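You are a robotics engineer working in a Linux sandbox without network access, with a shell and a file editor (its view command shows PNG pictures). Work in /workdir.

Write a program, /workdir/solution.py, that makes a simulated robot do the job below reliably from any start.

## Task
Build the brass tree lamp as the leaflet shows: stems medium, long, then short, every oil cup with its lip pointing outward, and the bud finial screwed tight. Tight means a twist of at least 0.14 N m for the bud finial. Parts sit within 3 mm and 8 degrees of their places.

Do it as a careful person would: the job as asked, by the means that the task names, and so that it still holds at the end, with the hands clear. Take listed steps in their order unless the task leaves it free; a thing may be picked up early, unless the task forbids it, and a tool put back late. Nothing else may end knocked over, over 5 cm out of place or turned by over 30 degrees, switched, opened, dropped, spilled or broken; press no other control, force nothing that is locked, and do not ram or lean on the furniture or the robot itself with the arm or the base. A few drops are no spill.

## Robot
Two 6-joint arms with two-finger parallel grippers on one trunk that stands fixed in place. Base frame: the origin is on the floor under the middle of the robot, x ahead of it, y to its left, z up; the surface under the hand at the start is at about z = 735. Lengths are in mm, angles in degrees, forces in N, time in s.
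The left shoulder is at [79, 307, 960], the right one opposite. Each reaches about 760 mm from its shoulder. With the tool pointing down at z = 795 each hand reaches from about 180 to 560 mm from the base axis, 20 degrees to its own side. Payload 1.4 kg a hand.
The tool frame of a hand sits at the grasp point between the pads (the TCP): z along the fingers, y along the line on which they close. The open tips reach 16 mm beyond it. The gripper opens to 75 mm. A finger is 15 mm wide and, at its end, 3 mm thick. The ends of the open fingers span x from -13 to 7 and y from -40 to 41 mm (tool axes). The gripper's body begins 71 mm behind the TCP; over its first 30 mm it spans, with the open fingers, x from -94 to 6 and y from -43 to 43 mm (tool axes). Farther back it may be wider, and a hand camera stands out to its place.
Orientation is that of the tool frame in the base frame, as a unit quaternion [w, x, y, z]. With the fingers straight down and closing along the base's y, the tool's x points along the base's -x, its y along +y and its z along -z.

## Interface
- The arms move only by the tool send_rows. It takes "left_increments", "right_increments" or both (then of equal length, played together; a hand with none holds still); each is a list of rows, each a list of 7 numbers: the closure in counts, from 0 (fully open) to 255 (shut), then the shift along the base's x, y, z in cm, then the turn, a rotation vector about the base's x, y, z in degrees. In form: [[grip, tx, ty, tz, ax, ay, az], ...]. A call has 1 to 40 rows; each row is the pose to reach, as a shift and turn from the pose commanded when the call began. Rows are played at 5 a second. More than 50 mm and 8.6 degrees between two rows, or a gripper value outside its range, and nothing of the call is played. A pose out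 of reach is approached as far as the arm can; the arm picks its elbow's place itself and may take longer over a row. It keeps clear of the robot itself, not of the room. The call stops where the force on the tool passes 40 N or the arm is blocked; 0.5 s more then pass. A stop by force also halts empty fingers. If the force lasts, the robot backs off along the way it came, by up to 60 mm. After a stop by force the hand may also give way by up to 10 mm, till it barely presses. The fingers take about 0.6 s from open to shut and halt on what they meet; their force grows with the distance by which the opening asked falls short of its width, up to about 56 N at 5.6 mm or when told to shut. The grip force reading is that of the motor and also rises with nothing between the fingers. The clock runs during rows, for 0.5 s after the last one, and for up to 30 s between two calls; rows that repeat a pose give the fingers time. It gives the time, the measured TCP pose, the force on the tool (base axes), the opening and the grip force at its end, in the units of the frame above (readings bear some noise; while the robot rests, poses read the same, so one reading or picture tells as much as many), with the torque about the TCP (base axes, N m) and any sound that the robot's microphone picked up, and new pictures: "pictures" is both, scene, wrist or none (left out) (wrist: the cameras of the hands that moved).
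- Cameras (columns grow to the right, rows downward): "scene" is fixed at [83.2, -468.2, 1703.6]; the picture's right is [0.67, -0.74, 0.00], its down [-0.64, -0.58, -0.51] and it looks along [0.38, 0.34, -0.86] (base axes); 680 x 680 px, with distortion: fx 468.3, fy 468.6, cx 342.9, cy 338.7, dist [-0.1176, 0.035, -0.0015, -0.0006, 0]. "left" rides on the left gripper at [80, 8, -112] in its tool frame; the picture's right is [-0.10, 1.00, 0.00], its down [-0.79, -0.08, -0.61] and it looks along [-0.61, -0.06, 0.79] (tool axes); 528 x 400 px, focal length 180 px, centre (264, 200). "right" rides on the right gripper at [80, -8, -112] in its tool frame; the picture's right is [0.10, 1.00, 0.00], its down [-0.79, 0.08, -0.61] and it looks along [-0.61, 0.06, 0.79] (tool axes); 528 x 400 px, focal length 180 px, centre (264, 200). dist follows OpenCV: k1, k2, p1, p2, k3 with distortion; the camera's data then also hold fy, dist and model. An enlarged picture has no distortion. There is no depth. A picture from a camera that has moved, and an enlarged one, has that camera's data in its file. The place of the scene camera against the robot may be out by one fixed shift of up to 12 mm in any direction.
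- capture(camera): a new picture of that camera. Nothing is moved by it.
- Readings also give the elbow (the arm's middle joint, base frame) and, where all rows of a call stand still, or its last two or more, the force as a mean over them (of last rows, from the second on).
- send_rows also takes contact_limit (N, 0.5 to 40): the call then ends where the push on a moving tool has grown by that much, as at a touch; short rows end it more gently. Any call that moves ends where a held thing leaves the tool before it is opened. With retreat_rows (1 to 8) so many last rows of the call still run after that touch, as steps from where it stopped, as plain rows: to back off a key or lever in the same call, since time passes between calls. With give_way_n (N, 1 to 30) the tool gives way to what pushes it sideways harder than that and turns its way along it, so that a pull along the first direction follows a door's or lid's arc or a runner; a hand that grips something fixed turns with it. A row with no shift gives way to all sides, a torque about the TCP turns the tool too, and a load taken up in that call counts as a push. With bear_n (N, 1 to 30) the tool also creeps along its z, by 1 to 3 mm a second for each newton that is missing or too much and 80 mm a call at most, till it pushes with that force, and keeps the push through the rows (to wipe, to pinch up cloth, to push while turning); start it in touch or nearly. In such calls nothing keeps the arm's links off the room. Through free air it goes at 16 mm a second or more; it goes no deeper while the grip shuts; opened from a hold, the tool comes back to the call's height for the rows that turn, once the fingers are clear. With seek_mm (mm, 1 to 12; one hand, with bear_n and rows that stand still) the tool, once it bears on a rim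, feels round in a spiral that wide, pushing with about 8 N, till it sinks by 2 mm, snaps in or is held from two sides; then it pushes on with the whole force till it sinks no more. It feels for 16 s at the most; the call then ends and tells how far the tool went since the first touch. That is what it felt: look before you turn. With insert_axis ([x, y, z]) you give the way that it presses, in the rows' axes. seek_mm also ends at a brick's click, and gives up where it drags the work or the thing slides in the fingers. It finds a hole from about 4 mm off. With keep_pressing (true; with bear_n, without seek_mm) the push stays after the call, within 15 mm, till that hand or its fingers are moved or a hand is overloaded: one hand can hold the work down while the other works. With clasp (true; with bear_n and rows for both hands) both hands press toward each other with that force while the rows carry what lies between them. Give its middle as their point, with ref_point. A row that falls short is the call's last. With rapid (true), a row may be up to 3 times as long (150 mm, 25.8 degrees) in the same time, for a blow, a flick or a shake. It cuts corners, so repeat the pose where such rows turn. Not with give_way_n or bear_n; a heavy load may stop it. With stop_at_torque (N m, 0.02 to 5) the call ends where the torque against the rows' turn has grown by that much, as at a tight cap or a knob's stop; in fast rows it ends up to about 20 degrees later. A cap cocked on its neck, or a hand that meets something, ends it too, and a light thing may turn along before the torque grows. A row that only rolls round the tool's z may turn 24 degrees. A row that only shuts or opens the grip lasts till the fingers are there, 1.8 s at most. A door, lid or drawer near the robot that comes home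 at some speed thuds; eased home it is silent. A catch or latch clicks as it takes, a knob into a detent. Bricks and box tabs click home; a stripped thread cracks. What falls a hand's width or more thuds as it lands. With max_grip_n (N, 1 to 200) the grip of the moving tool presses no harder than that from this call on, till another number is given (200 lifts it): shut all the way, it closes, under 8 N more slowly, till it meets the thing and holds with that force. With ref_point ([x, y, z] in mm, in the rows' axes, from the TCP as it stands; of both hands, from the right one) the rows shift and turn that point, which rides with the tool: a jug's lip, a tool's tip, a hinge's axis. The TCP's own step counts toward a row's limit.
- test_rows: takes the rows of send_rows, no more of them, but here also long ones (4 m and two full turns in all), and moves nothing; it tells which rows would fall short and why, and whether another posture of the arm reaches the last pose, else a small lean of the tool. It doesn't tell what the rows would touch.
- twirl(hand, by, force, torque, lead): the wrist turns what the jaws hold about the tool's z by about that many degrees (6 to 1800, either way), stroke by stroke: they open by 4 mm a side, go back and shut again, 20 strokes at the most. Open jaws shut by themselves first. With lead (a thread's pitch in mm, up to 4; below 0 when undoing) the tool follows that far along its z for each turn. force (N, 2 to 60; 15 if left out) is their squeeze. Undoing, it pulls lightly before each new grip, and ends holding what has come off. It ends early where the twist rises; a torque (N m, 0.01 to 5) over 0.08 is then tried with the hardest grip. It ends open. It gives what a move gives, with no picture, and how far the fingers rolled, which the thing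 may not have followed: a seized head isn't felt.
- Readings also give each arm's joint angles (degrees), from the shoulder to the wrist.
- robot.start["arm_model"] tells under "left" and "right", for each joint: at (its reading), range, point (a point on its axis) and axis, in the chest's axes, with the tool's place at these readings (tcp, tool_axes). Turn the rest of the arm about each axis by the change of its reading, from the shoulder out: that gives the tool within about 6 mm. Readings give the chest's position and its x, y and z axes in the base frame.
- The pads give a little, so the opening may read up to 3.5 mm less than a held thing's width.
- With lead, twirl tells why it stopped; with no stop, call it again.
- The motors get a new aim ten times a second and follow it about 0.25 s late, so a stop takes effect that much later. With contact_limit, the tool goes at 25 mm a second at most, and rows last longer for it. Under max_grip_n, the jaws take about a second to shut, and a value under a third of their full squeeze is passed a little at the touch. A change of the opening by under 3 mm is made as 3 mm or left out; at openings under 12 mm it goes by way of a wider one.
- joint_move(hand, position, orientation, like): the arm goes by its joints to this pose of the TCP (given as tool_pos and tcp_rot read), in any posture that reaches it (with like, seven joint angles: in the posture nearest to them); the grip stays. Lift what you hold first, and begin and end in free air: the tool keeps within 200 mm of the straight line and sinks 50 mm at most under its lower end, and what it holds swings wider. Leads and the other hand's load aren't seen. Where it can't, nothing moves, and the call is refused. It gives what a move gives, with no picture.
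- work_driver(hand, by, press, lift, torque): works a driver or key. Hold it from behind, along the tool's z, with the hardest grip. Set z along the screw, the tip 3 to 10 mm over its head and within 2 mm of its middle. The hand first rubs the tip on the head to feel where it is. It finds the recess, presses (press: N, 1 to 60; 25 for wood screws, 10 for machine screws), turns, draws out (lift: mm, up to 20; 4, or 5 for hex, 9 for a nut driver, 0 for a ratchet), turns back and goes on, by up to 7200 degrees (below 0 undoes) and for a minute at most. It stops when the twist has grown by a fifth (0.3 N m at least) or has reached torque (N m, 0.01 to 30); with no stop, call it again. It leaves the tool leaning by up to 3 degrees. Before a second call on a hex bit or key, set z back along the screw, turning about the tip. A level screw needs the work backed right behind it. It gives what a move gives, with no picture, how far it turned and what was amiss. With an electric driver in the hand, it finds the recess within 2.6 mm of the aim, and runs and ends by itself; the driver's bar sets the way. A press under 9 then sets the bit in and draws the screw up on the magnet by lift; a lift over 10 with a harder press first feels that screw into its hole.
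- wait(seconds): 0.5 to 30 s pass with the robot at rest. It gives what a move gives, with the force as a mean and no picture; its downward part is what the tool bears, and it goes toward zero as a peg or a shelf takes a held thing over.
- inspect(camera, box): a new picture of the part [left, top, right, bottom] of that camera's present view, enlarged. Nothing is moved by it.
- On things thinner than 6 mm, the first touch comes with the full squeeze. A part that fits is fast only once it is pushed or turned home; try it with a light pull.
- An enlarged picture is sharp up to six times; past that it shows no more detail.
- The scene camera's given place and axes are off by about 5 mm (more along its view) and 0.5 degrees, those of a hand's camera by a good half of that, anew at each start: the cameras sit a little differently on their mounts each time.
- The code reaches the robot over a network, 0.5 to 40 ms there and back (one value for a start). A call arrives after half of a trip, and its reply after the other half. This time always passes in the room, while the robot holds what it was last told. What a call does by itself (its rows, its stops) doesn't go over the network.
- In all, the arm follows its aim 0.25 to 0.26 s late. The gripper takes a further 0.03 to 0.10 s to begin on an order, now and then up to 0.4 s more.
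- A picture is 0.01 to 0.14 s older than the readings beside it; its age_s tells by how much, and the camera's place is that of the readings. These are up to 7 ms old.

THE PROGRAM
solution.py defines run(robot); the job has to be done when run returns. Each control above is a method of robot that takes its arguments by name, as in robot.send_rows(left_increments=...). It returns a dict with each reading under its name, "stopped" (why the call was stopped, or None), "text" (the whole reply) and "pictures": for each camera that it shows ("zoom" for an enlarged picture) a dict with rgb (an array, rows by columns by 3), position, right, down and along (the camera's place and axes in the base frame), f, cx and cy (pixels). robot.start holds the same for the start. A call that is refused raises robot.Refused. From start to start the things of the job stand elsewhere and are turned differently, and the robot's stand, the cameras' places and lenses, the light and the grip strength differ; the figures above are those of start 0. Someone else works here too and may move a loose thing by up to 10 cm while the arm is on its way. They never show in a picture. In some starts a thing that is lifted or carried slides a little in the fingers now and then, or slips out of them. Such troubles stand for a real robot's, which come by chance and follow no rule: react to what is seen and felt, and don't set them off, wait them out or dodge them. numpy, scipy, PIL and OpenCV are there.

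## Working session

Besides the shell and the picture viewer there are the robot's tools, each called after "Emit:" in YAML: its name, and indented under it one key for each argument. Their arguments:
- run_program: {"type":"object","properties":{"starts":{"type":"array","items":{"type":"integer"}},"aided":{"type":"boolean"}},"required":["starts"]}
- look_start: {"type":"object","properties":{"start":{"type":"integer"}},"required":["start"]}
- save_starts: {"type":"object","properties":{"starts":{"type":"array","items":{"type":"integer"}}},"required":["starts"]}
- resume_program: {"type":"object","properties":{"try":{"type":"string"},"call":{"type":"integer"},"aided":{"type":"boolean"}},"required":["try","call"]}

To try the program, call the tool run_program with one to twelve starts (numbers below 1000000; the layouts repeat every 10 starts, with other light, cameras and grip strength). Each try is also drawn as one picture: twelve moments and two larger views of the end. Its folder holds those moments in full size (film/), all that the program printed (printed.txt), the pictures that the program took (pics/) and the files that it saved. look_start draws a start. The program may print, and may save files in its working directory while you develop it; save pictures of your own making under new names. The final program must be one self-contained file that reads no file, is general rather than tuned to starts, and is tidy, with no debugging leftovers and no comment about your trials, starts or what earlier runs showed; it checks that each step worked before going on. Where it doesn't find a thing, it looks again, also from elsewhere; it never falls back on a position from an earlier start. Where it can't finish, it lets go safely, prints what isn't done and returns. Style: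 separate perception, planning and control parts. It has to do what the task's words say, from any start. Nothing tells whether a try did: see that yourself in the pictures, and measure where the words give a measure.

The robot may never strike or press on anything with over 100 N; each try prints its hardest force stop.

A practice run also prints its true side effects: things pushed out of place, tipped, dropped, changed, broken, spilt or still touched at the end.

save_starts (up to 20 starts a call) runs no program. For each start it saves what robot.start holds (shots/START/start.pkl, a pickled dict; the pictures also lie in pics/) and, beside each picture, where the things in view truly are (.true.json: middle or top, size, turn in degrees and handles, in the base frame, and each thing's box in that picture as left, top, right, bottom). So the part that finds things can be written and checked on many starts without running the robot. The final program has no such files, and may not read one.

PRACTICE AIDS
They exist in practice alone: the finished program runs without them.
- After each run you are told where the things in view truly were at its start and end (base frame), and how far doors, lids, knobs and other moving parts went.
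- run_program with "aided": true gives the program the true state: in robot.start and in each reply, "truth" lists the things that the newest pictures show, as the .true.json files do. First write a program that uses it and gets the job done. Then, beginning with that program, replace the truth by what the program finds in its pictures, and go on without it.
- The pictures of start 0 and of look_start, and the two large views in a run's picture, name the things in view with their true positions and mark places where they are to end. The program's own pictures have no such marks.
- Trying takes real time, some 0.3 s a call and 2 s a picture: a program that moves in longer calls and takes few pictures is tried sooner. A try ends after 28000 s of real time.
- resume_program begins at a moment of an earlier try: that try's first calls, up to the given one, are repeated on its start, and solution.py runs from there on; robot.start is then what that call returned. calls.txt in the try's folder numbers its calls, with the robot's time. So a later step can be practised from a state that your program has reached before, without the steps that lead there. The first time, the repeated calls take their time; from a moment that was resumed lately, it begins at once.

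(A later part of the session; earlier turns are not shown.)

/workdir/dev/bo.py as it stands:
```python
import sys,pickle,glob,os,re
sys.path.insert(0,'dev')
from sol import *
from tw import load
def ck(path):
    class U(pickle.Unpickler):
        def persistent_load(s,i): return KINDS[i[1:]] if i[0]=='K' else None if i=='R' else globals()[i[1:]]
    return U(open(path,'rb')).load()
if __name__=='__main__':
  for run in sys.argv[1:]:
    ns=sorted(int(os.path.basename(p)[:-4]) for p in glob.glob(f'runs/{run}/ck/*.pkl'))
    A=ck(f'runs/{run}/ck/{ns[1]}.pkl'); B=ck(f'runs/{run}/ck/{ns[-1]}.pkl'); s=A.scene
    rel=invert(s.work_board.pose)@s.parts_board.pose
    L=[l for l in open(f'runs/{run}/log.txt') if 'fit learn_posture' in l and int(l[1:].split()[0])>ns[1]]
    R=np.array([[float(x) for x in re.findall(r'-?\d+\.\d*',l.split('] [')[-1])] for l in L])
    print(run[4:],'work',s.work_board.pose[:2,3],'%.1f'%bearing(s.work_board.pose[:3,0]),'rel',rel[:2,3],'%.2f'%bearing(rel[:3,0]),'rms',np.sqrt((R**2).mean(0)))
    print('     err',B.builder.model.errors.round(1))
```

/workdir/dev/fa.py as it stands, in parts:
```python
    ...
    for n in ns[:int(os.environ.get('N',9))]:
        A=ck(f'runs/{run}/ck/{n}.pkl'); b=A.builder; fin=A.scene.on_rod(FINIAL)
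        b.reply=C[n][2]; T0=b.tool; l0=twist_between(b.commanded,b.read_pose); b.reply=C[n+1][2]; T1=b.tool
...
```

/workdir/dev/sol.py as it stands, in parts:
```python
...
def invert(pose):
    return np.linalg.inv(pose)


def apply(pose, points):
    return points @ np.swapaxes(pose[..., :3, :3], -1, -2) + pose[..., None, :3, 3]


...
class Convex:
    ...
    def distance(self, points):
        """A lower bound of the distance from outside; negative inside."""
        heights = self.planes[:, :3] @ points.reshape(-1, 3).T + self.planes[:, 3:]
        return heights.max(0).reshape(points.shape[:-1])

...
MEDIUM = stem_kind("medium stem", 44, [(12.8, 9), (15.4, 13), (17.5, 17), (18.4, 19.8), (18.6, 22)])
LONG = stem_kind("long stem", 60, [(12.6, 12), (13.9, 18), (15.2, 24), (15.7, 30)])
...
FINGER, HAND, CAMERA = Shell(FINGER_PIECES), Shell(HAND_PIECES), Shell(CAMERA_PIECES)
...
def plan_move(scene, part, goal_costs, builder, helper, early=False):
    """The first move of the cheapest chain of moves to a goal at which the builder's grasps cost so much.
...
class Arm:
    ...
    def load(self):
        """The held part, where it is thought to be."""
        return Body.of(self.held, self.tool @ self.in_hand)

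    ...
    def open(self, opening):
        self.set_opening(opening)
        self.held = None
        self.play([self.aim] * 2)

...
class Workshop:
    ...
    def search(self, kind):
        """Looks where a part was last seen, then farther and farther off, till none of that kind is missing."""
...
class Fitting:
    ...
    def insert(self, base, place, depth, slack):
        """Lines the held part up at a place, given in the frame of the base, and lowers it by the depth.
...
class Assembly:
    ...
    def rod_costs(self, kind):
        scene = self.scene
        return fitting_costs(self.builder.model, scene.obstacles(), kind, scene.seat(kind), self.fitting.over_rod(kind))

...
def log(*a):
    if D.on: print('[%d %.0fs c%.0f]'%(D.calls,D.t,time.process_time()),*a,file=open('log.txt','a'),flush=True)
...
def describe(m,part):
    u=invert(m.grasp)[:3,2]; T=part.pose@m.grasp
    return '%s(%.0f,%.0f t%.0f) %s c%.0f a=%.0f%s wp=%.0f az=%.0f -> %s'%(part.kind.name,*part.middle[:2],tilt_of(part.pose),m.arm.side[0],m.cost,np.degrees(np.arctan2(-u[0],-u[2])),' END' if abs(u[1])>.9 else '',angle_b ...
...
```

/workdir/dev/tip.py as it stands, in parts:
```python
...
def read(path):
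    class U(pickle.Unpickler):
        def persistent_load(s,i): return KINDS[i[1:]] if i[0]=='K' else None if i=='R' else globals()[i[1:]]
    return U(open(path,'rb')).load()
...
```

```bash
cd /workdir; cat > dev/rc.py <<'E'
"""rc.py runs: the rod against the hand's body at the end of each slide"""
import sys,glob,re,os
sys.path.insert(0,'dev')
from sol import *
from bo import ck
from tw import load
for run in sys.argv[1:]:
    C=load(run); L=open(f'runs/{run}/log.txt').read().split('\n'); M={int(l[1:].split()[0]):l for l in open(f'runs/{run}/moves.txt')}
    ns=sorted(int(os.path.basename(p)[:-4]) for p in glob.glob(f'runs/{run}/ck/*.pkl'))
    for i,l in enumerate(L):
        m=re.search(r'CHECK (medium stem|four-armed crown|long stem)',l)
        if not m or not any('seated' in x for x in L[i-3:i]): continue
        n=int(l[1:].split()[0]); ent=[int(x[1:].split()[0]) for x in L[:i] if 'entered' in x][-1]
        mv=[x for x in L[:i] if 'MOVE' in x][-1]
        A=ck(f'runs/{run}/ck/{[k for k in ns if k>=n][0]}.pkl'); b=A.builder
        u=invert(b.in_hand)   # tool in part frame
        P=b.in_hand; rod=apply(P,np.array([[0,0,z] for z in np.arange(40,230,2.)]))
        d=np.min([s.distance(rod) for s in HAND.solids],0); k=d.argmin()
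        ax=P[:3,2]; a=np.degrees(np.arctan2(-ax[0],-ax[2]))
        def foot(k): return next((np.array(t['centre'][:2]) for t in C[k][2].get('truth',[]) if t['name']=='lamp foot'),np.full(2,np.nan))
        ks=[k for k in sorted(M) if k>ent][:2]
        fm=['F%5.1f %4.1f M%5.2f'%(C[k][2]['right_contact_force'][0],C[k][2]['right_contact_force'][2],C[k][2]['right_moment'][1]) for k in ks]
        print(run[-2:],m.group(1)[:4],'plan',re.search(r'a=\S+',mv).group(),'a %.1f'%a,'tcp',u[:3,3].round(1),'clear %.1f'%(d[k]-3.8),'at',rod[k].round(),*fm,'foot',foot(ks[-1])-foot(ent))
E
python3 dev/rc.py 020_start5{0,1,5,6} 022_start{53,59,62,64,66,67} 023_start7{0,1,2,3,4,5,8,9} | sort -k2,2 -s | cut -c1-200
```

```text
50 four plan a=57 a 56.8 tcp [-4.4 -3.8 23.2] clear 2.1 at [-99.   0. -58.] F  0.0 -3.2 M 0.04 F -0.7 -1.8 M 0.10 foot [0. 0.]
51 four plan a=57 a 56.3 tcp [-6.8 -4.  21.3] clear 3.1 at [-100.   -1.  -57.] F -0.2 -3.4 M 0.06 F  2.3 -2.8 M 0.03 foot [0. 0.]
55 four plan a=57 a 55.8 tcp [-5.7 -5.4 22.5] clear 2.2 at [-100.   -0.  -58.] F  0.5 -0.6 M 0.09 F  0.0 -2.4 M 0.07 foot [0. 0.]
56 four plan a=57 a 56.8 tcp [-5.6 -4.8 21.2] clear 3.5 at [-100.    0.  -57.] F  0.2 -2.2 M 0.11 F  1.2 -2.2 M 0.11 foot [0. 0.]
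53 four plan a=57 a 56.4 tcp [-6.3 -5.4 22. ] clear 3.4 at [-101.    0.  -57.] F -0.1 -2.0 M 0.03 F -1.4 -2.5 M 0.05 foot [0. 0.]
59 four plan a=57 a 56.8 tcp [-6.  -4.9 20.2] clear 3.3 at [-101.   -0.  -57.] F  0.4 -1.3 M 0.06 F  0.2 -2.1 M 0.07 foot [0. 0.]
62 four plan a=57 a 57.3 tcp [-5.2 -4.3 20.5] clear 3.5 at [-101.   -1.  -57.] F -0.6 -2.5 M 0.06 F -0.8 -1.3 M 0.04 foot [0. 0.]
64 four plan a=57 a 58.7 tcp [ 0.3  1.4 18.6] clear 1.1 at [-99.   2. -59.] F -7.2  1.2 M-0.08 F -4.0 -1.9 M 0.03 foot [1. 0.]
66 four plan a=57 a 56.4 tcp [-6.4 -5.4 22. ] clear 3.6 at [-101.   -0.  -57.] F -0.3 -1.6 M 0.11 F -0.1 -2.8 M 0.10 foot [0. 0.]
67 four plan a=57 a 56.1 tcp [-4.5 -4.  19.4] clear 1.2 at [-98.  -0. -59.] F  0.2 -1.3 M 0.08 F  2.0 -3.7 M 0.08 foot [0. 0.]
70 four plan a=57 a 56.6 tcp [-5.1 -4.2 22.5] clear 2.3 at [-100.    0.  -58.] F  0.6 -2.2 M 0.06 F -0.4 -0.8 M 0.10 foot [0. 0.]
71 four plan a=57 a 55.9 tcp [-7.8 -4.8 21.1] clear 3.3 at [-100.   -0.  -57.] F -1.0 -2.6 M 0.06 F  0.9 -2.0 M 0.04 foot [0. 0.]
72 four plan a=57 a 56.2 tcp [-5.6 -4.7 21.1] clear 2.3 at [-100.   -0.  -58.] F -0.6 -1.9 M 0.06 F  0.5 -2.0 M 0.11 foot [0. 0.]
73 four plan a=57 a 56.1 tcp [-5.4 -4.8 21.5] clear 2.4 at [-99.   0. -58.] F -0.4 -3.2 M 0.06 F -0.1 -2.9 M 0.05 foot [0. 0.]
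74 four plan a=57 a 57.1 tcp [-5.8  4.5 20.8] clear 3.8 at [-101.    0.  -56.] F  0.0 -2.1 M 0.09 F -0.8 -0.9 M 0.10 foot [0. 0.]
75 four plan a=57 a 56.4 tcp [-6.1 -1.  21.8] clear 2.2 at [-99.  -0. -58.] F  0.7 -2.1 M 0.11 F -3.5 -2.4 M 0.01 foot [0. 0.]
78 four plan a=57 a 56.7 tcp [-5.1  4.  20.4] clear 2.4 at [-100.   -0.  -58.] F  0.3 -2.3 M 0.08 F  1.2 -2.7 M 0.11 foot [0. 0.]
79 four plan a=57 a 55.7 tcp [-5.3 -5.4 21.8] clear 2.2 at [-99.   0. -58.] F -0.3 -2.0 M 0.06 F -1.7 -2.7 M 0.14 foot [0. 0.]
50 long plan a=-123 a 61.3 tcp [ 0.  12.9 30.4] clear 13.9 at [-111.   -1.  -46.] F  0.6 -0.7 M 0.10 F  0.2 -1.0 M 0.08 foot [0. 0.]
51 long plan a=54 a 54.4 tcp [-2.9 -5.6 31.8] clear -1.1 at [-97.  -1. -61.] F -0.5 -1.5 M 0.05 F -0.1 -1.9 M 0.02 foot [0. 0.]
55 long plan a=-114 a 69.3 tcp [13.4  2.2 28.1] clear 27.7 at [-124.    0.  -33.] F  2.8 -0.8 M 0.18 F  1.5 -0.3 M 0.15 foot [0. 0.]
56 long plan a=51 a 43.7 tcp [-5.   0.8 34.9] clear -16.6 at [-80.  -0. -77.] F  0.3 -1.4 M 0.05 F  0.9 -1.1 M 0.09 foot [0. 0.]
53 long plan a=54 a 52.6 tcp [-8.8  1.6 33.4] clear -1.3 at [-96.   0. -62.] F -0.1 -1.4 M 0.04 F  1.0 -2.5 M 0.03 foot [0. 0.]
59 long plan a=54 a 53.8 tcp [-7.5 -0.3 30.4] clear -0.9 at [-96.  -0. -61.] F  0.0 -2.2 M 0.03 F  0.0 -2.0 M 0.05 foot [0. 0.]
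62 long plan a=57 a 56.7 tcp [-2.9 -3.5 30.5] clear 1.3 at [-99.  -1. -60.] F -0.1 -1.8 M 0.08 F -0.4 -1.0 M 0.05 foot [0. 0.]
64 long plan a=54 a 67.0 tcp [-2.6  2.  31.1] clear 16.0 at [-113.   -1.  -44.] F  0.1 -1.9 M 0.04 F -0.2 -1.3 M 0.02 foot [0. 0.]
66 long plan a=54 a 51.9 tcp [-6.9  2.6 32.8] clear -3.9 at [-94.   0. -64.] F -0.3 -0.7 M 0.05 F  0.4 -1.1 M 0.07 foot [0. 0.]
67 long plan a=54 a 44.2 tcp [-4.4  0.9 32.1] clear -16.7 at [-81.  -0. -77.] F -0.7 -2.3 M 0.00 F  0.6 -1.6 M 0.08 foot [0. 0.]
70 long plan a=-123 a 57.5 tcp [ 1.4  7.1 31.7] clear 4.2 at [-102.   -0.  -56.] F  1.2 -1.0 M 0.07 F  0.5 -1.4 M 0.04 foot [0. 0.]
71 long plan a=54 a 54.2 tcp [-3.1 -5.  30.5] clear -1.4 at [-96.  -0. -62.] F  0.1 -1.3 M 0.10 F -1.4 -1.1 M 0.10 foot [0. 0.]
72 long plan a=57 a 56.5 tcp [-2.9 -3.3 28.9] clear 0.6 at [-98.  -1. -60.] F -0.7 -0.9 M 0.08 F  0.4 -1.6 M 0.06 foot [0. 0.]
73 long plan a=54 a 48.9 tcp [-7.2  2.8 33.3] clear -7.8 at [-90.  -0. -68.] F -0.2 -0.9 M 0.06 F -0.2 -1.8 M 0.02 foot [0. 0.]
74 long plan a=54 a 54.3 tcp [-5.6  3.4 32.2] clear -0.9 at [-96.   0. -61.] F  0.4 -1.4 M 0.07 F  0.5 -2.4 M 0.04 foot [0. 0.]
75 long plan a=-106 a 75.4 tcp [ 7.4  1.4 28.9] clear 33.9 at [-131.   -0.  -26.] F -4.9  0.6 M-0.01 F -2.6  1.1 M 0.10 foot [0. 0.]
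78 long plan a=54 a 53.7 tcp [-6.5  0.9 34.5] clear -1.7 at [-95.   0. -62.] F  0.8 -2.0 M 0.05 F -0.3 -1.6 M 0.05 foot [0. 0.]
79 long plan a=54 a 53.8 tcp [-2.  -6.2 32. ] clear -1.9 at [-96.  -0. -62.] F -0.5 -2.2 M 0.07 F -1.8 -0.9 M 0.04 foot [0. 0.]
50 medi plan a=57 a 57.4 tcp [-6.3  1.3 23.3] clear 3.9 at [-100.    0.  -56.] F  0.5 -0.2 M 0.06 F -0.2 -0.6 M 0.05 foot [0. 0.]
51 medi plan a=57 a 56.8 tcp [-3.6 -2.  23.5] clear 0.9 at [-98.  -1. -59.] F  0.1 -0.8 M 0.02 F  1.3 -0.1 M 0.04 foot [0. 0.]
55 medi plan a=57 a 57.4 tcp [-5.1 -3.1 24.5] clear 3.0 at [-101.    0.  -57.] F  1.3 -1.1 M 0.06 F  0.9 -1.2 M 0.07 foot [0. 0.]
56 medi plan a=57 a 57.8 tcp [-4.7 -0.8 24.6] clear 2.6 at [-100.    0.  -58.] F  1.3 -0.4 M 0.11 F  0.5 -0.1 M 0.11 foot [0. 0.]
53 medi plan a=57 a 58.1 tcp [ -5.1 -15.5  23.4] clear 11.5 at [-109.    0.  -49.] F  1.3 -0.2 M 0.09 F  0.2 -1.3 M 0.09 foot [0. 0.]
59 medi plan a=57 a 58.1 tcp [-1.1  3.4 22.1] clear 2.5 at [-100.    1.  -58.] F -1.9  0.0 M 0.05 F -1.8 -0.6 M 0.05 foot [0. 0.]
62 medi plan a=57 a 56.4 tcp [-2.1  2.9 23. ] clear 0.0 at [-98.  -0. -61.] F -3.1  1.4 M-0.23 F  0.1 -1.0 M 0.04 foot [0. 0.]
64 medi plan a=54 a 53.6 tcp [-4.9  1.9 23.8] clear -2.8 at [-95.   0. -64.] F -4.0  1.5 M-0.49 F -1.6  0.6 M-0.06 foot [7. 1.]
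66 medi plan a=57 a 56.5 tcp [-5.3 -1.9 24.4] clear 1.7 at [-99.   1. -59.] F -0.4 -1.2 M 0.09 F -2.5 -1.1 M 0.08 foot [0. 0.]
67 medi plan a=66 a 67.6 tcp [-9.   3.2 23. ] clear 21.4 at [-119.    0.  -39.] F -1.7 -1.0 M 0.02 F -2.2  1.1 M 0.09 foot [0. 0.]
70 medi plan a=57 a 56.5 tcp [-4.7  0.1 24.8] clear 0.9 at [-99.  -0. -60.] F -0.1 -0.5 M 0.06 F -0.1 -0.5 M 0.04 foot [0. 0.]
71 medi plan a=57 a 56.9 tcp [-6.  -0.  22.8] clear 2.4 at [-100.   -0.  -58.] F -1.9 -0.4 M 0.08 F -0.4 -1.4 M 0.02 foot [0. 0.]
72 medi plan a=57 a 57.0 tcp [-3.2  4.1 23.1] clear 1.9 at [-99.   0. -58.] F -0.8 -1.5 M 0.03 F -0.5 -1.1 M 0.04 foot [0. 0.]
73 medi plan a=54 a 54.6 tcp [-1.4  4.5 29. ] clear -1.4 at [-95.   1. -62.] F -3.7  0.3 M-0.27 F -6.0  2.9 M-0.55 foot [5. 0.]
74 medi plan a=54 a 53.3 tcp [-2.5  0.8 24.3] clear -5.1 at [-93.   1. -66.] F -4.3  1.1 M-0.44 F -5.6  1.5 M-0.63 foot [4. 1.]
75 medi plan a=66 a 68.2 tcp [-9.6  0.  22.5] clear 22.4 at [-120.   -0.  -38.] F -0.6 -0.1 M 0.03 F -0.9  0.2 M 0.06 foot [0. 0.]
78 medi plan a=66 a 65.9 tcp [-7.  -0.1 24.4] clear 17.0 at [-114.    0.  -43.] F  0.1 -0.6 M 0.06 F  0.0 -2.0 M 0.06 foot [0. 0.]
79 medi plan a=57 a 57.3 tcp [-2.2  2.9 23.4] clear 1.3 at [-98.   0. -59.] F -1.9 -0.2 M 0.11 F -2.1 -0.7 M 0.06 foot [0. 0.]
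```

```bash
cd /workdir; sed -n '/^class Obstacles/,/^def plan_travel/p' dev/src/d_planning.py | sed -n 1,75p; grep -n "^def \|^class \|^[A-Z_]* = " dev/src/d_planning.py
```

```text
class Obstacles:
    """What an arm has to stay clear of: convex solids, and clusters of points on smaller things."""

    def __init__(self, solids, clusters):
        self.solids, self.clusters = solids, clusters
        self.centres = (clusters.max(1) + clusters.min(1)) / 2
        self.radii = norm(clusters - self.centres[:, None]).max(1)

    def clearance(self, shells, enough=CLEAR_ENOUGH):
        """The least distance, up to enough, for each of many postures given as (poses, Shell) pairs."""
        least = np.full(len(shells[0][0]), enough)
        for poses, shell in shells:
            live = np.flatnonzero(least > -5)
            middles, radius = apply(poses[live], shell.middle[None])[:, 0], shell.radius + enough
            for solid in self.solids:
                rows = live[solid.distance(middles) < radius]
                least[rows] = np.minimum(least[rows], solid.distance(apply(poses[rows], shell.points)).min(1))
            rows, columns = np.nonzero((cdist(middles, self.centres) < radius + self.radii) & (least[live, None] > -5))
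            rows = live[rows]
            local = ((self.centres[columns] - poses[rows, :3, 3])[:, None] @ poses[rows, :3, :3])[:, 0]
            for solid in shell.solids:
                near = solid.distance(local) - self.radii[columns] < least[rows]
                frames = poses[rows[near]]
                points = (self.clusters[columns[near]] - frames[:, None, :3, 3]) @ frames[:, :3, :3]
                np.minimum.at(least, rows[near], solid.distance(points).min(1))
        return least

    def blocking(self, eyes, target):
        """How many clusters lie on the line of sight from each eye to the target."""
        rays, offsets = eyes - target, self.centres - target
        along = rays / norm(rays)[:, None] @ offsets.T
        across = np.sqrt(np.maximum(norm(offsets) ** 2 - along ** 2, 0))
        return ((along > 35) & (along < norm(rays)[:, None]) & (across < self.radii + 8)).sum(1)


class Scene:
    """What is known of the work place."""

    def __init__(self):
        self.work_board = self.parts_board = self.foot = None
        self.loose, self.fitted = [], []
        self.strays, self.failed_grasps = [], []

    @property
    def boards(self):
        return [board for board in (self.work_board, self.parts_board) if board is not None]

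    @property
    def lamp(self):
        return [self.foot] + self.fitted if self.foot else []

    @property
    def pegs(self):
        return apply(self.work_board.pose, np.c_[PEGS, np.zeros(len(PEGS))])

    @property
    def zone(self):
        """Where loose parts can be."""
        return Convex(apply(self.work_board.pose, box((-260, 235), (-380, 765), (-60, 100))))

    @property
    def leaflet(self):
        return Body([np.vstack([box([x], (-235, 235), [z]) for x, z in ((122, -12), (122, 40), (235, 290))])],
                    self.parts_board.pose)

    @property
    def ledges(self):
        """The boards as solids that hide what lies on the table behind them."""
        return [Convex(apply(board.pose, np.vstack([board.pieces[0] - depth * UP for depth in (1.5, 20)])))
                for board in self.boards]

    @property
    def basket(self):
        """The solid round what stands beside the parts board."""
        return Convex(apply(self.work_board.pose, box((-260, 300), (750, 1200), (-100, 100))))
5:CLEAR_ENOUGH = 14.0
6:LEAST_ROOM = -1.0
7:HOVER_Z = 850.0
8:STOP_COST = 7.0
9:CHANCE = np.random.default_rng(0)
10:GRIP_POINT = np.array([-3.0, 0.0, 7.5])
11:AROUND = np.arange(0.0, 360.0, 10.0)
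12:LEANS = np.array([8, 16, 24, 32, 39, 45, 51, 54, 57, 60, 66, 74, 82.0])
13:LEVEL_GRIPS = tool_attitude(AROUND[::2, None], np.arange(-50, 60, 6.0)).reshape(-1, 4, 4)
14:PITCHES = np.concatenate([np.r_[-90, -LEANS[::-1], 0, LEANS] + half for half in (0, 180)])
17:class Obstacles:
52:class Scene:
165:def sockets_of(crown):
171:def sits_well(part, pose):
179:class Grasps:
207:def hover_height(pose):
212:def grip_z(tools):
216:def raised(tools, height):
221:def crowding_cost(clearance, least=LEAST_ROOM):
227:def grasps_of(kind):
231:def tool_costs(model, obstacles, tools, openings, heights, least_room=LEAST_ROOM):
244:def grasp_costs(model, obstacles, kind, pose, heights=None, slant=np.eye(4)):
258:def fitting_costs(model, obstacles, kind, pose, heights):
265:def picking_costs(model, scene, part):
277:class Move:
289:def free_spots(scene, obstacles, kind, arms, margin):
305:def resting_at(kind, attitudes, spot):
311:def nearest_equal(kind, pose, actual):
317:def upright_stops(scene, obstacles, part, arms):
327:def lying_stops(scene, obstacles, part, arms):
338:def plan_tipping(scene, cup, picks, holds):
357:def plan_move(scene, part, goal_costs, builder, helper, early=False):
406:def best_placing(model, obstacles, poses, in_hand, opening, heights=(HOVER_Z,)):
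413:def turning_range(model, obstacles, tool, point, opening):
423:def plan_screwing(model, obstacles, finial, opening):
431:def plan_view(model, obstacles, joints, target, azimuth, pitch, distance, roll=None):
452:def straight_path(model, start, end, step=5.0):
459:def clear_way(model, obstacles, tool, opening):
469:def via_postures(model, end):
480:def plan_travel(model, obstacles, start, goal, shells, room, scatter=0):
```

```bash
cd /workdir; sed -n '179,276p;357,412p' dev/src/d_planning.py
```

```text
class Grasps:
    """All the grasps of one kind of part, as a table of tool poses in the part's frame.

    Rows go round the part's axis. Columns pitch the hand against that axis; the last two take the part by its ends.
    """

    def __init__(self, kind):
        self.kind = kind
        across = shift(0, 0, kind.grip_height) @ tool_attitude(0.0, PITCHES)
        by_ends = shift(kind.middle) @ tool_attitude(0.0, 90.0) @ turn("z", [90.0, -90.0])
        self.poses = turn("z", AROUND)[:, None] @ np.concatenate([across, by_ends]) @ shift(-GRIP_POINT)
        self.widths = np.tile(np.r_[[kind.grip_width] * len(PITCHES), kind.height, kind.height], (len(AROUND), 1))
        self.openings = np.minimum(self.widths + 15, MAX_OPENING)
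        extras = Obstacles([], kind.extra_clusters)
        room = np.min([extras.clearance(hand_shells(self.poses.reshape(-1, 4, 4), openings.ravel()))
                       for openings in (self.openings, self.widths)], 0)
        self.costs = crowding_cost(room).reshape(self.widths.shape) / 2
        self.costs[:, -2:] += 4 if 90 in kind.tilts else np.inf

    def merged(self, costs):
        """Each grasp's least cost among those that the part's symmetry makes equal to it."""
        if self.kind.reversible:
            across = np.roll(costs[:, :-2], len(PITCHES) // 2, 1)
            costs = np.minimum(costs, np.hstack([across, costs[:, :-3:-1]]))
        folds = self.kind.folds or len(AROUND)
        return np.tile(costs.reshape(folds, -1, costs.shape[1]).min(0), (folds, 1))


def hover_height(pose):
    """The height at which the hand waits over a part at this pose."""
    return max(HOVER_Z, pose[2, 3] + 65)


def grip_z(tools):
    return apply(tools, GRIP_POINT[None])[..., 0, 2]


def raised(tools, height):
    """The tool poses lifted till their grip points are at that height at least."""
    return shift(0.0, 0.0, np.maximum(height - grip_z(tools), 0)) @ tools


def crowding_cost(clearance, least=LEAST_ROOM):
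    room = np.maximum(clearance - least, 0)
    return np.where(room > 0, 60 / (room + 2) - 60 / (CLEAR_ENOUGH - least + 2), np.inf)


@functools.cache
def grasps_of(kind):
    return Grasps(kind)


def tool_costs(model, obstacles, tools, openings, heights, least_room=LEAST_ROOM):
    """How awkward each tool pose is, the way up through the heights (of the grip point) included."""
    heights = (0, *heights, min(heights) - 22, min(heights) - 44, min(heights) - 66)
    joints = np.array([model.joints_for(raised(tools, height)) for height in heights])
    leeway = model.leeway(joints).min(0)
    room = np.where(leeway > least_room + 3, CLEAR_ENOUGH, least_room)
    for level in joints:
        live = room > least_room
        room[live] = np.minimum(room[live], obstacles.clearance(model.shells(level[live], openings[live])))
    posture = np.nan_to_num((joints[0, :, 4] / 60) ** 2 + (joints[0, :, 5] / 120) ** 2)
    return crowding_cost(room, least_room) + 12 / np.clip(leeway, 0.5, 15) + posture + 8 * np.abs(tools[:, 2, 1])


def grasp_costs(model, obstacles, kind, pose, heights=None, slant=np.eye(4)):
    """The table of costs for holding a part at that pose with each of its grasps.

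    A cup is hard to measure from the side, so grasps that bring the camera low cost more for it.
    """
    grasps = grasps_of(kind)
    tools = pose @ grasps.poses @ slant
    live = np.isfinite(grasps.costs).any(0) & (np.abs(tools[..., 2, 1]) < 0.55) & (tools[..., 2, 2] < 0.1)
    costs = np.full(live.shape, np.inf)
    costs[live] = tool_costs(model, obstacles, tools[live], grasps.openings[live], heights or [hover_height(pose)])
    grazing = np.degrees(np.arcsin(-tools[..., 2, 0].clip(-1, 0))) - 33
    return costs + 0.3 * np.maximum(grazing, 0) * (kind is CUP)


def fitting_costs(model, obstacles, kind, pose, heights):
    """The same for fitting a part. Grasps from which the camera cannot look under it cost more."""
    camera_rise = (pose @ grasps_of(kind).poses)[..., 2, 0]
    blind = 8 * np.maximum(camera_rise, 0) if kind is CUP else 60 * np.maximum(camera_rise + 0.4, 0)
    return 2 * grasp_costs(model, obstacles, kind, pose, heights) + blind


def picking_costs(model, scene, part):
    """The same for taking a part, with the table of grasps: where it is hard to get at, they may slant a little."""
    grasps, obstacles, part = grasps_of(part.kind), scene.obstacles(part), scene.settled(part)
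    slants, tables = [np.eye(4)], [grasp_costs(model, obstacles, part.kind, part.pose) + grasps.costs]
    if tables[0].min() > 10 and norm(part.middle - model.shoulder[:3, 3]) < 720:
        for twist in box((-5, 0, 5), (-3, 0, 3), (-5, 0, 5)):
            slants.append(nudge(shift(GRIP_POINT), np.r_[twist, 0, 0, 0]) @ shift(-GRIP_POINT))
            costs = grasp_costs(model, obstacles, part.kind, part.pose, slant=slants[-1])
            tables.append(costs + grasps.costs + norm(twist) / 3)
    return np.min(tables, 0), grasps.poses @ np.array(slants)[np.argmin(tables, 0)]


def plan_move(scene, part, goal_costs, builder, helper, early=False):
    """The first move of the cheapest chain of moves to a goal at which the builder's grasps cost so much.

    early: the part is to wait at a stop that stays within reach when the lamp is built.
    """
    kind, grasps = part.kind, grasps_of(part.kind)
    arms = [builder] if part.middle[1] < scene.parts_board.pose[1, 3] - 330 else [builder, helper]
    picks, holds = {}, {}
    for arm in arms:
        picks[arm], holds[arm] = picking_costs(arm.model, scene, part)
        tools = part.pose @ holds[arm]
        cameras = (raised(tools, hover_height(part.pose)) @ arm.model.mount)[..., :3, 3]
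        picks[arm] += 15 * scene.basket.hides(part.middle, cameras.reshape(-1, 3)).reshape(cameras.shape[:-1])
        for failed in scene.failed_grasps:
            difference = tools - failed
            picks[arm] += 8 * ((norm(difference[..., :3, :3]).sum(-1) < 0.9) & (norm(difference[..., :3, 3]) < 30))
    if kind is CUP and tilt_of(part.pose) > 120:
        return plan_tipping(scene, part, picks, holds)
    never = np.full(goal_costs.shape, np.inf)
    to_goal = {builder: grasps.merged(goal_costs), helper: never}
    by_stops = {arm: never for arm in arms}
    next_stop = {arm: np.zeros(goal_costs.shape, int) for arm in arms}
    stops, least = [], min(pick.min() for pick in picks.values()) + goal_costs.min()

    def cheapest():
        moves = []
        for arm in arms:
            for ahead in [by_stops[arm]] + ([] if early else [to_goal[arm]]):
                costs = picks[arm] + ahead
                index = np.unravel_index(np.argmin(costs), costs.shape)
                if np.isfinite(costs[index]):
                    stop = stops[next_stop[arm][index]][0] if ahead is by_stops[arm] else None
                    moves.append(Move(arm, part, holds[arm][index], index, costs[index], stop))
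        return min(moves, key=lambda move: move.cost, default=None)

    for more_stops in (upright_stops, lying_stops)[:2 if tilt_of(part.pose) > 30 else 1]:
        move = cheapest()
        if move is not None and move.cost <= least + STOP_COST * (2 if stops else 1):
            break
        stops += more_stops(scene, (scene.finished() if early else scene).obstacles(part), part, arms)
        for _, (number, (pose, tables)) in itertools.product(range(2), enumerate(stops)):
            rest = min((tables[arm] + grasps.costs + np.minimum(to_goal[arm], by_stops[arm])).min() for arm in arms)
            for arm in arms:
                costs = tables[arm] + rest + STOP_COST * (1 if tilt_of(pose) < 1 else 1.5)
                next_stop[arm][costs < by_stops[arm]] = number
                by_stops[arm] = np.minimum(by_stops[arm], costs)
    return cheapest()


def best_placing(model, obstacles, poses, in_hand, opening, heights=(HOVER_Z,)):
    """Of several poses for a held part, the one that the arm reaches best; None if it reaches none."""
    tools = poses @ invert(in_hand)
    costs = tool_costs(model, obstacles, tools, np.full(len(tools), opening), heights, least_room=-2.5)
    return poses[np.argmin(costs)] if np.isfinite(costs.min()) else None
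```

```bash
cd /workdir; sed -n '121,163p;289,337p' dev/src/d_planning.py; sed -n '/    def fetch/,/^class Fitting/p' dev/src/g_build.py
```

```text
        clusters += [apply(body.pose, body.kind.clusters) for body in self.lamp + self.loose if body is not without]
        if self.work_board is not None:
            clusters += [clustered(np.vstack([ring(3.5, z, 4) for z in (4, 8, 12)])) + peg for peg in self.pegs]
        return Obstacles(self.furniture(floor), np.concatenate(clusters))

    def finished(self):
        """The scene as it would be with the whole lamp built, and the loose parts still where they are."""
        scene = copy.copy(self)
        scene.fitted = [Body.of(kind, self.seat(kind)) for kind in STACK]
        scene.fitted += [Body.of(CUP, socket) for crown in scene.fitted for socket in sockets_of(crown)]
        return scene

    def on_rod(self, kind):
        return next((body for body in self.fitted if body.kind is kind), None)

    def near_rod(self, point):
        return self.foot is not None and norm((point - self.foot.pose[:3, 3])[:2]) < 30

    def round_rod(self, part):
        """Whether the rod goes through a part that is held."""
        return self.near_rod(part.middle) and part.pose[2, 3] < self.foot.pose[2, 3] + ROD_HEIGHT

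    def cups_on(self, crown):
        """The cup in each of the crown's sockets, or None."""
        cups = [body for body in self.fitted if body.kind is CUP]
        return [next((cup for cup in cups if norm((cup.pose - socket)[:3, 3]) < 20), None)
                for socket in sockets_of(crown)]

    def move_lamp(self, way):
        for body in self.lamp:
            body.pose = shift(way) @ body.pose

    def move_crown(self, crown, rotation):
        """Gives the crown another attitude; its cups go with it."""
        change = make_pose(rotation, crown.pose[:3, 3]) @ invert(crown.pose)
        for body in filter(None, [*self.cups_on(crown), crown]):
            body.pose = change @ body.pose

    def seat(self, kind):
        """Where a part of the stack belongs on the rod."""
        height = COLLAR_HEIGHT + sum(below.height for below in STACK[:STACK.index(kind)])
        return self.foot.pose @ shift(0, 0, height) @ turn("z", CROWN_YAW.get(kind, 0.0))

def free_spots(scene, obstacles, kind, arms, margin):
    """Places, well apart, with level room for a part; those handy for all the arms come first."""
    table_end = scene.work_board.pose[1, 3] - TABLE_END
    spots = box(np.arange(280, 560, 12.0), np.arange(table_end + kind.radius + 60, 300, 12.0), [BOARD_Z])
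    room = (cdist(spots[:, :2], obstacles.centres[:, :2]) - obstacles.radii / 2).min(1) - kind.radius
    reach = cdist(spots[:, :2], [arm.model.shoulder[:2, 3] for arm in arms])
    awkward = (((reach - 390) / 90) ** 2).max(1) - np.minimum(room, 90) / 25
    chosen = []
    for index in np.argsort(awkward):
        spot, edge = spots[index], scene.edge_distance(spots[index])
        level = edge < -margin or edge > kind.radius + 8
        if room[index] > 15 and level and all(norm(spot - other) > 70 for other in chosen):
            chosen.append(spot)
            yield np.r_[spot[:2], scene.support(spot)]


def resting_at(kind, attitudes, spot):
    """The poses in which a part, turned like the attitudes, rests with its middle over the spot."""
    centred = shift(-apply(attitudes, kind.middle[None])[..., 0, :]) @ attitudes
    return shift(spot - UP * apply(centred, kind.corners)[..., 2:].min(-2)) @ centred


def nearest_equal(kind, pose, actual):
    """Of the poses that the part's symmetry makes equal to this one, the nearest to the actual pose."""
    equals = kind.equals(pose)
    return equals[np.argmin(norm(twist_between(actual, equals)))]


def upright_stops(scene, obstacles, part, arms):
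    """Stops at which the part stands, as (pose, {arm: table of costs})."""
    kind, merged = part.kind, grasps_of(part.kind).merged
    spots = list(itertools.islice(free_spots(scene, obstacles, kind, arms, 20), 12))
    for spot in spots[:2] + [spot for spot in spots[2:] if spot[2] == BOARD_Z][:2]:
        tables = {arm: grasp_costs(arm.model, obstacles, kind, shift(spot)) for arm in arms}
        for row in range(len(AROUND) // kind.folds if kind.folds else 1):
            yield shift(spot) @ turn("z", AROUND[row]), {arm: merged(np.roll(tables[arm], -row, 0)) for arm in arms}


def lying_stops(scene, obstacles, part, arms):
    """Stops at which the part lies as it does now, or flat if it is round, but in a better place and direction."""
    kind, merged = part.kind, grasps_of(part.kind).merged
    attitude = part.pose if kind.folds else aligned(part.pose, heading(bearing(part.pose[:3, 2])))
    for spot in itertools.islice(free_spots(scene, obstacles, kind, arms, 40), 1):
        outward = bearing(spot - arms[-1].model.shoulder[:3, 3]) - bearing(part.pose[:3, 2])
        for angle in np.arange(0, 180 if kind.reversible else 360, 45):
            pose = resting_at(kind, turn("z", outward + angle) @ attitude, spot)
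            yield pose, {arm: merged(grasp_costs(arm.model, obstacles, kind, pose)) for arm in arms}


    def fetch(self, parts, goal_costs, early=False):
        """Brings the handiest of the parts toward the builder's hand, by way of stops; tells whether it is there.

        early: the part is only to be brought to a stop.
        """
        name, shop = parts[0].kind.name, self.shop
        for _ in range(4):
            moves = [plan_move(self.scene, part, goal_costs, shop.builder, shop.helper, early) for part in parts]
            move = min(filter(None, moves), key=lambda move: move.cost, default=None)
            if move is None:
                for part in parts:
                    shop.lose(part)
                raise Setback(f"no way to take the {name}")
            log('MOVE', describe(move, move.part))  #dbg
            self.scene.failed_grasps.append(move.part.pose @ move.grasp)
            self.take(move)
            self.scene.failed_grasps.pop()
            if move.stop is None:
                return True
            parts = [self.set_down(move.arm, move.part.kind.equals(move.stop), move.falls)]
            if early or parts == [None]:
                return False
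        raise Setback(f"the {name} does not come to stand")


class Fitting:
```

```bash
cd /workdir; cat > dev/pl54.py <<'E'
import sys,glob,re,os,time
sys.path.insert(0,'dev')
import sol
from sol import *
from bo import ck
if sys.argv[1]!='same':
    L=np.array([float(x) for x in sys.argv[1].split(',')]); sol.LEANS=L
    sol.PITCHES=np.concatenate([np.r_[-90, -L[::-1], 0, L] + half for half in (0, 180)])
for run in sys.argv[2:]:
    L=open(f'runs/{run}/log.txt').read().split('\n')
    for kind in (MEDIUM,LONG):
        n=[int(l[1:].split()[0]) for l in L if 'CKPT fitting the '+kind.name in l][0]
        A=ck(f'runs/{run}/ck/{n}.pkl'); sc=A.scene; sc.failed_grasps=[]
        part=[p for p in sc.loose if p.kind is kind]
        if not part: continue
        part=part[0]; goal=A.rod_costs(kind); out=[]
        for _ in range(4):
            m=plan_move(sc,part,goal,A.shop.builder,A.shop.helper)
            if m is None: out.append('NONE'); break
            out.append(describe(m,part).replace(kind.name,''))
            if m.stop is None: break
            part.pose=m.stop
        print(run[-2:],kind.name[:3],' | '.join(out),flush=True)
E
R="023_start70 023_start71 023_start72 023_start73 023_start74 023_start75 022_start66 022_start67 023_start78 023_start79 022_start64 022_start53"
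(python3 dev/pl54.py same $R > /tmp/a.txt &  python3 dev/pl54.py 8,16,24,32,39,45,51,57,60,66,74,82 $R > /tmp/b.txt; wait); cut -c1-210 /tmp/a.txt; echo; diff /tmp/a.txt /tmp/b.txt | grep '^>' | cut -c1-230
```

```text
70 med (667,-382 t0) r c38 a=39 wp=39 az=-8 -> (388,-89 t0) | (388,-89 t0) l c19 a=16 wp=16 az=-50 -> (400,67 t0) | (400,67 t0) r c10 a=57 wp=57 az=50 -> goal
70 lon (634,-522 t91) r c14 a=129 wp=38 az=-4 -> (400,74 t0) | (400,74 t0) r c2 a=57 wp=57 az=50 -> goal
71 med (623,-259 t0) r c19 a=45 wp=45 az=8 -> (400,-391 t0) | (400,-391 t0) r c11 a=57 wp=57 az=-30 -> goal
71 lon (512,-313 t1) r c4 a=54 wp=54 az=57 -> goal
72 med (629,-314 t0) r c20 a=45 wp=45 az=-52 -> (412,-436 t0) | (412,-436 t0) r c10 a=57 wp=57 az=-20 -> goal
72 lon (488,-493 t0) r c4 a=57 wp=57 az=48 -> goal
73 med (615,-316 t0) r c38 a=54 wp=54 az=-72 -> goal
73 lon (589,-483 t0) r c3 a=54 wp=54 az=-18 -> goal
74 med (632,-377 t0) r c38 a=32 wp=32 az=-10 -> (364,-614 t0) | (364,-614 t0) r c29 a=54 wp=54 az=-50 -> goal
74 lon (557,-465 t0) r c4 a=54 wp=54 az=-30 -> goal
75 med (617,-248 t0) r c38 a=32 wp=32 az=17 -> (340,-574 t0) | (340,-574 t0) r c29 a=54 wp=54 az=-60 -> goal
75 lon (339,-344 t91) r c9 a=-106 wp=17 az=3 -> goal
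66 med (644,-320 t0) r c38 a=39 wp=39 az=11 -> (376,-73 t0) | (376,-73 t0) r c19 a=0 wp=0 az=30 -> (388,-157 t0) | (388,-157 t0) r c10 a=57 wp=57 az=30 -> goal
66 lon (572,-424 t0) r c4 a=54 wp=54 az=-19 -> goal
67 med (641,-250 t83) r c30 a=117 wp=41 az=15 -> (274,-626 t90) | (292,-613 t90) r c6 a=66 wp=24 az=37 -> goal
67 lon (573,-426 t0) r c3 a=54 wp=54 az=-11 -> goal
78 med (646,-217 t91) r c20 a=123 wp=32 az=4 -> (350,-562 t90) | (364,-544 t90) r c6 a=66 wp=24 az=51 -> goal
78 lon (498,-421 t0) r c3 a=54 wp=54 az=-11 -> goal
79 med (583,-241 t0) r c18 a=57 wp=57 az=-50 -> goal
79 lon (566,-385 t0) r c4 a=54 wp=54 az=74 -> goal
64 med (638,-379 t0) r c38 a=32 wp=32 az=-11 -> (292,-615 t0) | (292,-615 t0) r c29 a=54 wp=54 az=-70 -> goal
64 lon (562,-467 t0) r c4 a=54 wp=54 az=-40 -> goal
53 med (615,-318 t0) r c41 a=45 wp=45 az=50 -> (412,-126 t0) | (412,-126 t0) l c19 a=24 wp=24 az=-50 -> (388,114 t0) | (388,114 t0) r c10 a=57 wp=57 az=60 -> goal
53 lon (588,-485 t0) r c3 a=54 wp=54 az=-11 -> goal

> 70 med (667,-382 t0) r c87 a=39 wp=39 az=-8 -> (388,-89 t0) | (388,-89 t0) l c19 a=16 wp=16 az=-50 -> (400,67 t0) | (400,67 t0) r c10 a=57 wp=57 az=50 -> goal
> 71 lon (512,-313 t1) r c4 a=57 wp=57 az=67 -> goal
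> 73 med (615,-316 t0) r c90 a=45 wp=45 az=48 -> (400,-113 t0) | (400,-113 t0) r c19 a=45 wp=45 az=30 -> (388,115 t0) | (388,115 t0) r c10 a=57 wp=57 az=60 -> goal
> 73 lon (589,-483 t0) r c5 a=51 wp=51 az=-18 -> goal
> 74 med (632,-377 t0) r c87 a=32 wp=32 az=-10 -> (292,-614 t0) | (292,-614 t0) r c78 a=-45 wp=45 az=40 -> goal
> 74 lon (557,-465 t0) r c5 a=57 wp=57 az=60 -> goal
> 75 med (617,-248 t0) r c87 a=32 wp=32 az=17 -> (340,-574 t0) | (340,-574 t0) r c78 a=-45 wp=45 az=-130 -> goal
> 66 med (644,-320 t0) r c87 a=39 wp=39 az=11 -> (376,-73 t0) | (376,-73 t0) r c19 a=0 wp=0 az=30 -> (388,-157 t0) | (388,-157 t0) r c10 a=57 wp=57 az=30 -> goal
> 66 lon (572,-424 t0) r c5 a=51 wp=51 az=-9 -> goal
> 67 lon (573,-426 t0) r c5 a=57 wp=57 az=59 -> goal
> 78 lon (498,-421 t0) r c5 a=51 wp=51 az=-11 -> goal
> 79 lon (566,-385 t0) r c5 a=57 wp=57 az=74 -> goal
> 64 med (638,-379 t0) r c87 a=32 wp=32 az=-11 -> (292,-615 t0) | (292,-615 t0) r c78 a=-45 wp=45 az=40 -> goal
> 64 lon (562,-467 t0) r c5 a=57 wp=57 az=60 -> goal
> 53 med (615,-318 t0) r c91 a=45 wp=45 az=50 -> (412,-126 t0) | (412,-126 t0) l c19 a=24 wp=24 az=-50 -> (388,114 t0) | (388,114 t0) r c10 a=57 wp=57 az=60 -> goal
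> 53 lon (588,-485 t0) r c5 a=51 wp=51 az=-11 -> goal
```

```bash
cd /workdir; cat > dev/sb.py <<'E'
import sys,glob,re,collections,numpy as np
np.set_printoptions(precision=2,suppress=True,linewidth=170)
D=collections.defaultdict(list)
for d in sys.argv[1:]:
    kind=None; acc=None
    for l in open(d+'/log.txt'):
        m=re.search(r'MOVE ([a-z -]+)\(.*a=(\S+)',l)
        if m: kind=m.group(1); acc=np.zeros(6); inh=np.zeros(6)
        v=lambda:np.array([float(x) for x in re.findall(r'-?\d+\.\d*',l.split('[')[2].split(']')[0])])
        if '] in hand' in l and acc is not None: inh+=v()
        if '] sight' in l and acc is not None: acc+=v()
        if 'inserted' in l and acc is not None: D[kind].append(np.r_[inh[3:],acc[3:],acc[1]]); acc=None
for k,v in D.items():
    v=np.array(v); print('%-18s n=%3d in-hand'%(k,len(v)),np.median(v[:,:3],0),'sd',v[:,:3].std(0),' side',np.median(v[:,3:],0),'sd',v[:,3:].std(0))
E
python3 dev/sb.py runs/019_start* runs/02[023]_start*; sed -n '/^class Handling/,/    def fetch/p' dev/src/g_build.py | cut -c1-140
```

```text
medium stem        n= 26 in-hand [ 0.43 -0.02 -0.66] sd [1.48 0.17 2.12]  side [ 0.8  -0.07 -1.16  0.16] sd [1.01 0.19 1.28 0.68]
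four-armed crown   n= 24 in-hand [ 0.1   0.07 -0.77] sd [1.07 0.21 0.62]  side [ 0.23 -0.08 -0.22  0.11] sd [0.21 0.19 0.33 0.09]
oil cup            n=168 in-hand [ 0.19  0.03 -0.99] sd [1.22 0.2  1.57]  side [-0.17  0.01  0.19 -0.09] sd [0.96 0.25 1.34 0.73]
long stem          n= 24 in-hand [-0.12  0.08 -0.46] sd [1.33 0.16 2.11]  side [ 0.59 -0.02 -0.78  0.49] sd [0.99 0.11 1.33 1.26]
three-armed crown  n= 24 in-hand [ 0.58 -0.13 -0.59] sd [0.53 0.15 0.76]  side [-0.07  0.02  0.14 -0.07] sd [0.13 0.11 0.2  0.17]
short stem         n= 23 in-hand [-0.69  0.11  0.24] sd [0.9  0.12 1.11]  side [ 0.76 -0.12 -1.24 -0.01] sd [1.36 0.15 2.14 0.64]
bud finial         n= 24 in-hand [-0.25  0.05  0.23] sd [0.9  0.17 0.89]  side [-0.41  0.07  0.6  -0.16] sd [0.52 0.1  0.84 0.53]
class Handling:
    """Takes loose parts and sets them down."""

    def __init__(self, shop):
        self.shop, self.scene = shop, shop.scene

    def sees(self, arm, part, radius, least_match=0.55):
        """Measures a loose part from where the arm is; tells whether it lies within the radius.

        One view tells little of its tilt, so that stays nearly as it was.
        """
        picture = self.shop.picture(arm, np.vstack([part.points + way for way in ring(radius, 0, 4)]))
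        spread = resting_spread(part.pose, 1.5, 1.2 if part.kind is CUP else 3.0)
        seen = measured(picture, self.scene.settled(part), radius, spread, self.shop.brass(part), 180 * (radius > 8))
        log('look', part.kind.name, '%.2f' % seen.match, twist_between(part.pose, seen.pose))  #dbg
        if seen.match > least_match:
            part.pose = seen.pose
        return seen.match > least_match

    def look_in_hand(self, arm):
        """Measures how the held part sits in the fingers."""
        load = arm.load
        picture = self.shop.picture(arm, np.vstack([load.points, load.points - 8 * UP]))
        load.pose = picture.eye.pose @ invert(arm.model.mount) @ arm.in_hand
        seen = measured(picture, load, 10, IN_HAND_SPREAD, self.shop.brass(), 15 * (load.kind is CUP))
        in_hand = arm.model.mount @ invert(picture.eye.pose) @ seen.pose
        log('in hand', load.kind.name, '%.2f' % seen.match, twist_between(arm.in_hand, in_hand), 'width %.1f' % arm.opening)  #dbg
        if seen.match > 0.45:
            arm.in_hand = in_hand

    def above_ground(self, tool, opening):
        """The tool pose, lifted a little if its fingertips would graze the table or a board."""
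        tips = np.vstack([apply(tool @ finger, np.vstack(FINGER_SECTIONS[:2])) for finger in finger_poses(opening)])
        return shift(0, 0, np.clip(max(self.scene.support(tip) + 2 - tip[2] for tip in tips), 0, 4)) @ tool

    def take(self, move):
        """Takes a loose part and lifts it."""
        arm, part, shop = move.arm, move.part, self.shop
        kind, height = part.kind, hover_height(part.pose)
        shop.last_seen = part.middle
        arm.set_opening(move.opening)
        shop.travel(arm, raised(part.pose @ move.grasp, height))
        overview = shop.learn_posture(arm)
        if not self.sees(arm, part, 15):
            shop.lose(part)
            raise Setback(f"the {kind.name} is not where it was")
        shop.mind_strays(overview)
        obstacles, pose = self.scene.obstacles(part), self.scene.settled(part).pose
        if best_placing(arm.model, obstacles, pose[None], invert(move.grasp), move.opening, [height]) is None:
            raise Setback(f"the {kind.name} needs another grasp")
        above = shift(0, 0, kind.radius + 8 if not kind.reach else 35)
        arm.slide(above @ part.pose @ move.grasp)
        if not self.sees(arm, part, 5, least_match=0.4):
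            shop.lose(part)
            raise Setback(f"the {kind.name} is not under the hand")
        tool = self.above_ground(part.pose @ move.grasp, move.opening)
        arm.slide(above @ tool)
        if arm.slide(tool, speed=40, contact_limit=14) and norm(arm.tool[:3, 3] - tool[:3, 3]) > 5:
            raise Setback(f"the fingers met something on the way to the {kind.name}")
        in_hand = invert(arm.tool) @ part.pose
        arm.shut(CARRY_SQUEEZE)
        log('gripped', kind.name, 'width %.1f of %.1f' % (arm.opening, move.width), twist_between(tool, arm.tool))  #dbg
        if abs(arm.opening - move.width) > 5:
            shop.lose(part)
            arm.open(move.opening)
            raise Setback(f"the fingers did not close on the {kind.name}")
        self.scene.loose.remove(part)
        off_centre = apply(in_hand @ move.grasp, GRIP_POINT[None])[0, 1]
        arm.held, arm.in_hand, arm.taken_from = kind, shift(0, -off_centre, 0) @ in_hand, part.pose
        arm.slide(raised(arm.tool, height))
        self.look_in_hand(arm)

    def set_down(self, arm, poses, falls=False):
        """Stands or lays the held part at the handiest of the poses; gives it, if it is then seen to rest so."""
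        kind, opening, shop = arm.held, min(arm.opening + 16, MAX_OPENING), self.shop
        pose = best_placing(arm.model, self.scene.obstacles(), poses, arm.in_hand, opening)
        if pose is None:
            raise Setback(f"no way to set the {kind.name} down")
        shop.travel(arm, raised(pose @ invert(arm.in_hand), HOVER_Z))
        shop.mind_strays(shop.learn_posture(arm))
        if any(cdist(stray, apply(pose, kind.points)).min() < 5 for stray in self.scene.strays) or \
                best_placing(arm.model, self.scene.obstacles(), pose[None], arm.in_hand, opening) is None:
            raise Setback(f"the spot for the {kind.name} is not free")
        for height in (45, 14):
            tool = shift(0, 0, height) @ pose @ invert(arm.in_hand)
            if arm.slide(tool) or norm((arm.tool - tool)[:3, 3]) > 6:
                raise Setback(f"something is in the way of the {kind.name}")
        self.look_in_hand(arm)
        pose = nearest_equal(kind, pose, arm.load.pose)
        arm.slide(shift(0, 0, 8) @ pose @ invert(arm.in_hand), speed=40)
        arm.slide(shift(0, 0, -1) @ pose @ invert(arm.in_hand), speed=20)
        arm.relax()
        show_now(self.shop, arm, 'down')  #dbg
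        part = Body.of(kind, pose)
        arm.open(opening)
        arm.slide(raised(arm.tool, HOVER_Z))
        self.scene.loose.append(part)
        if falls or not self.sees(arm, part, 12, least_match=0.5):
            shop.lose(part)
            shop.search(kind)
            return None
        return part

    def put_down(self, arm):
        """Gets rid of the held part at any free spot: upright, or as it lay before, or else as level as may be."""
        kind, obstacles, anyhow = arm.held, self.scene.obstacles(), LEVEL_GRIPS @ arm.in_hand
        spots = list(itertools.islice(free_spots(self.scene, obstacles, kind, [arm], 25), 4))
        steady = (np.eye(4), turn("y", 180.0 * kind.reversible), arm.taken_from)
        options = [(turn("z", AROUND) @ attitude, False) for attitude in steady]
        options += [(anyhow[tilt_of(anyhow) < most], True) for most in (10, 20, 40, 181)]
        for attitudes, falls in options:
            if spots and len(attitudes):
                poses = np.concatenate([resting_at(kind, attitudes, spot + 2 * falls * UP) for spot in spots])
                if best_placing(arm.model, obstacles, poses, arm.in_hand, arm.opening + 16) is not None:
                    return self.set_down(arm, poses, falls)
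        return self.set_down(arm, arm.taken_from[None])

    def fetch(self, parts, goal_costs, early=False):
```

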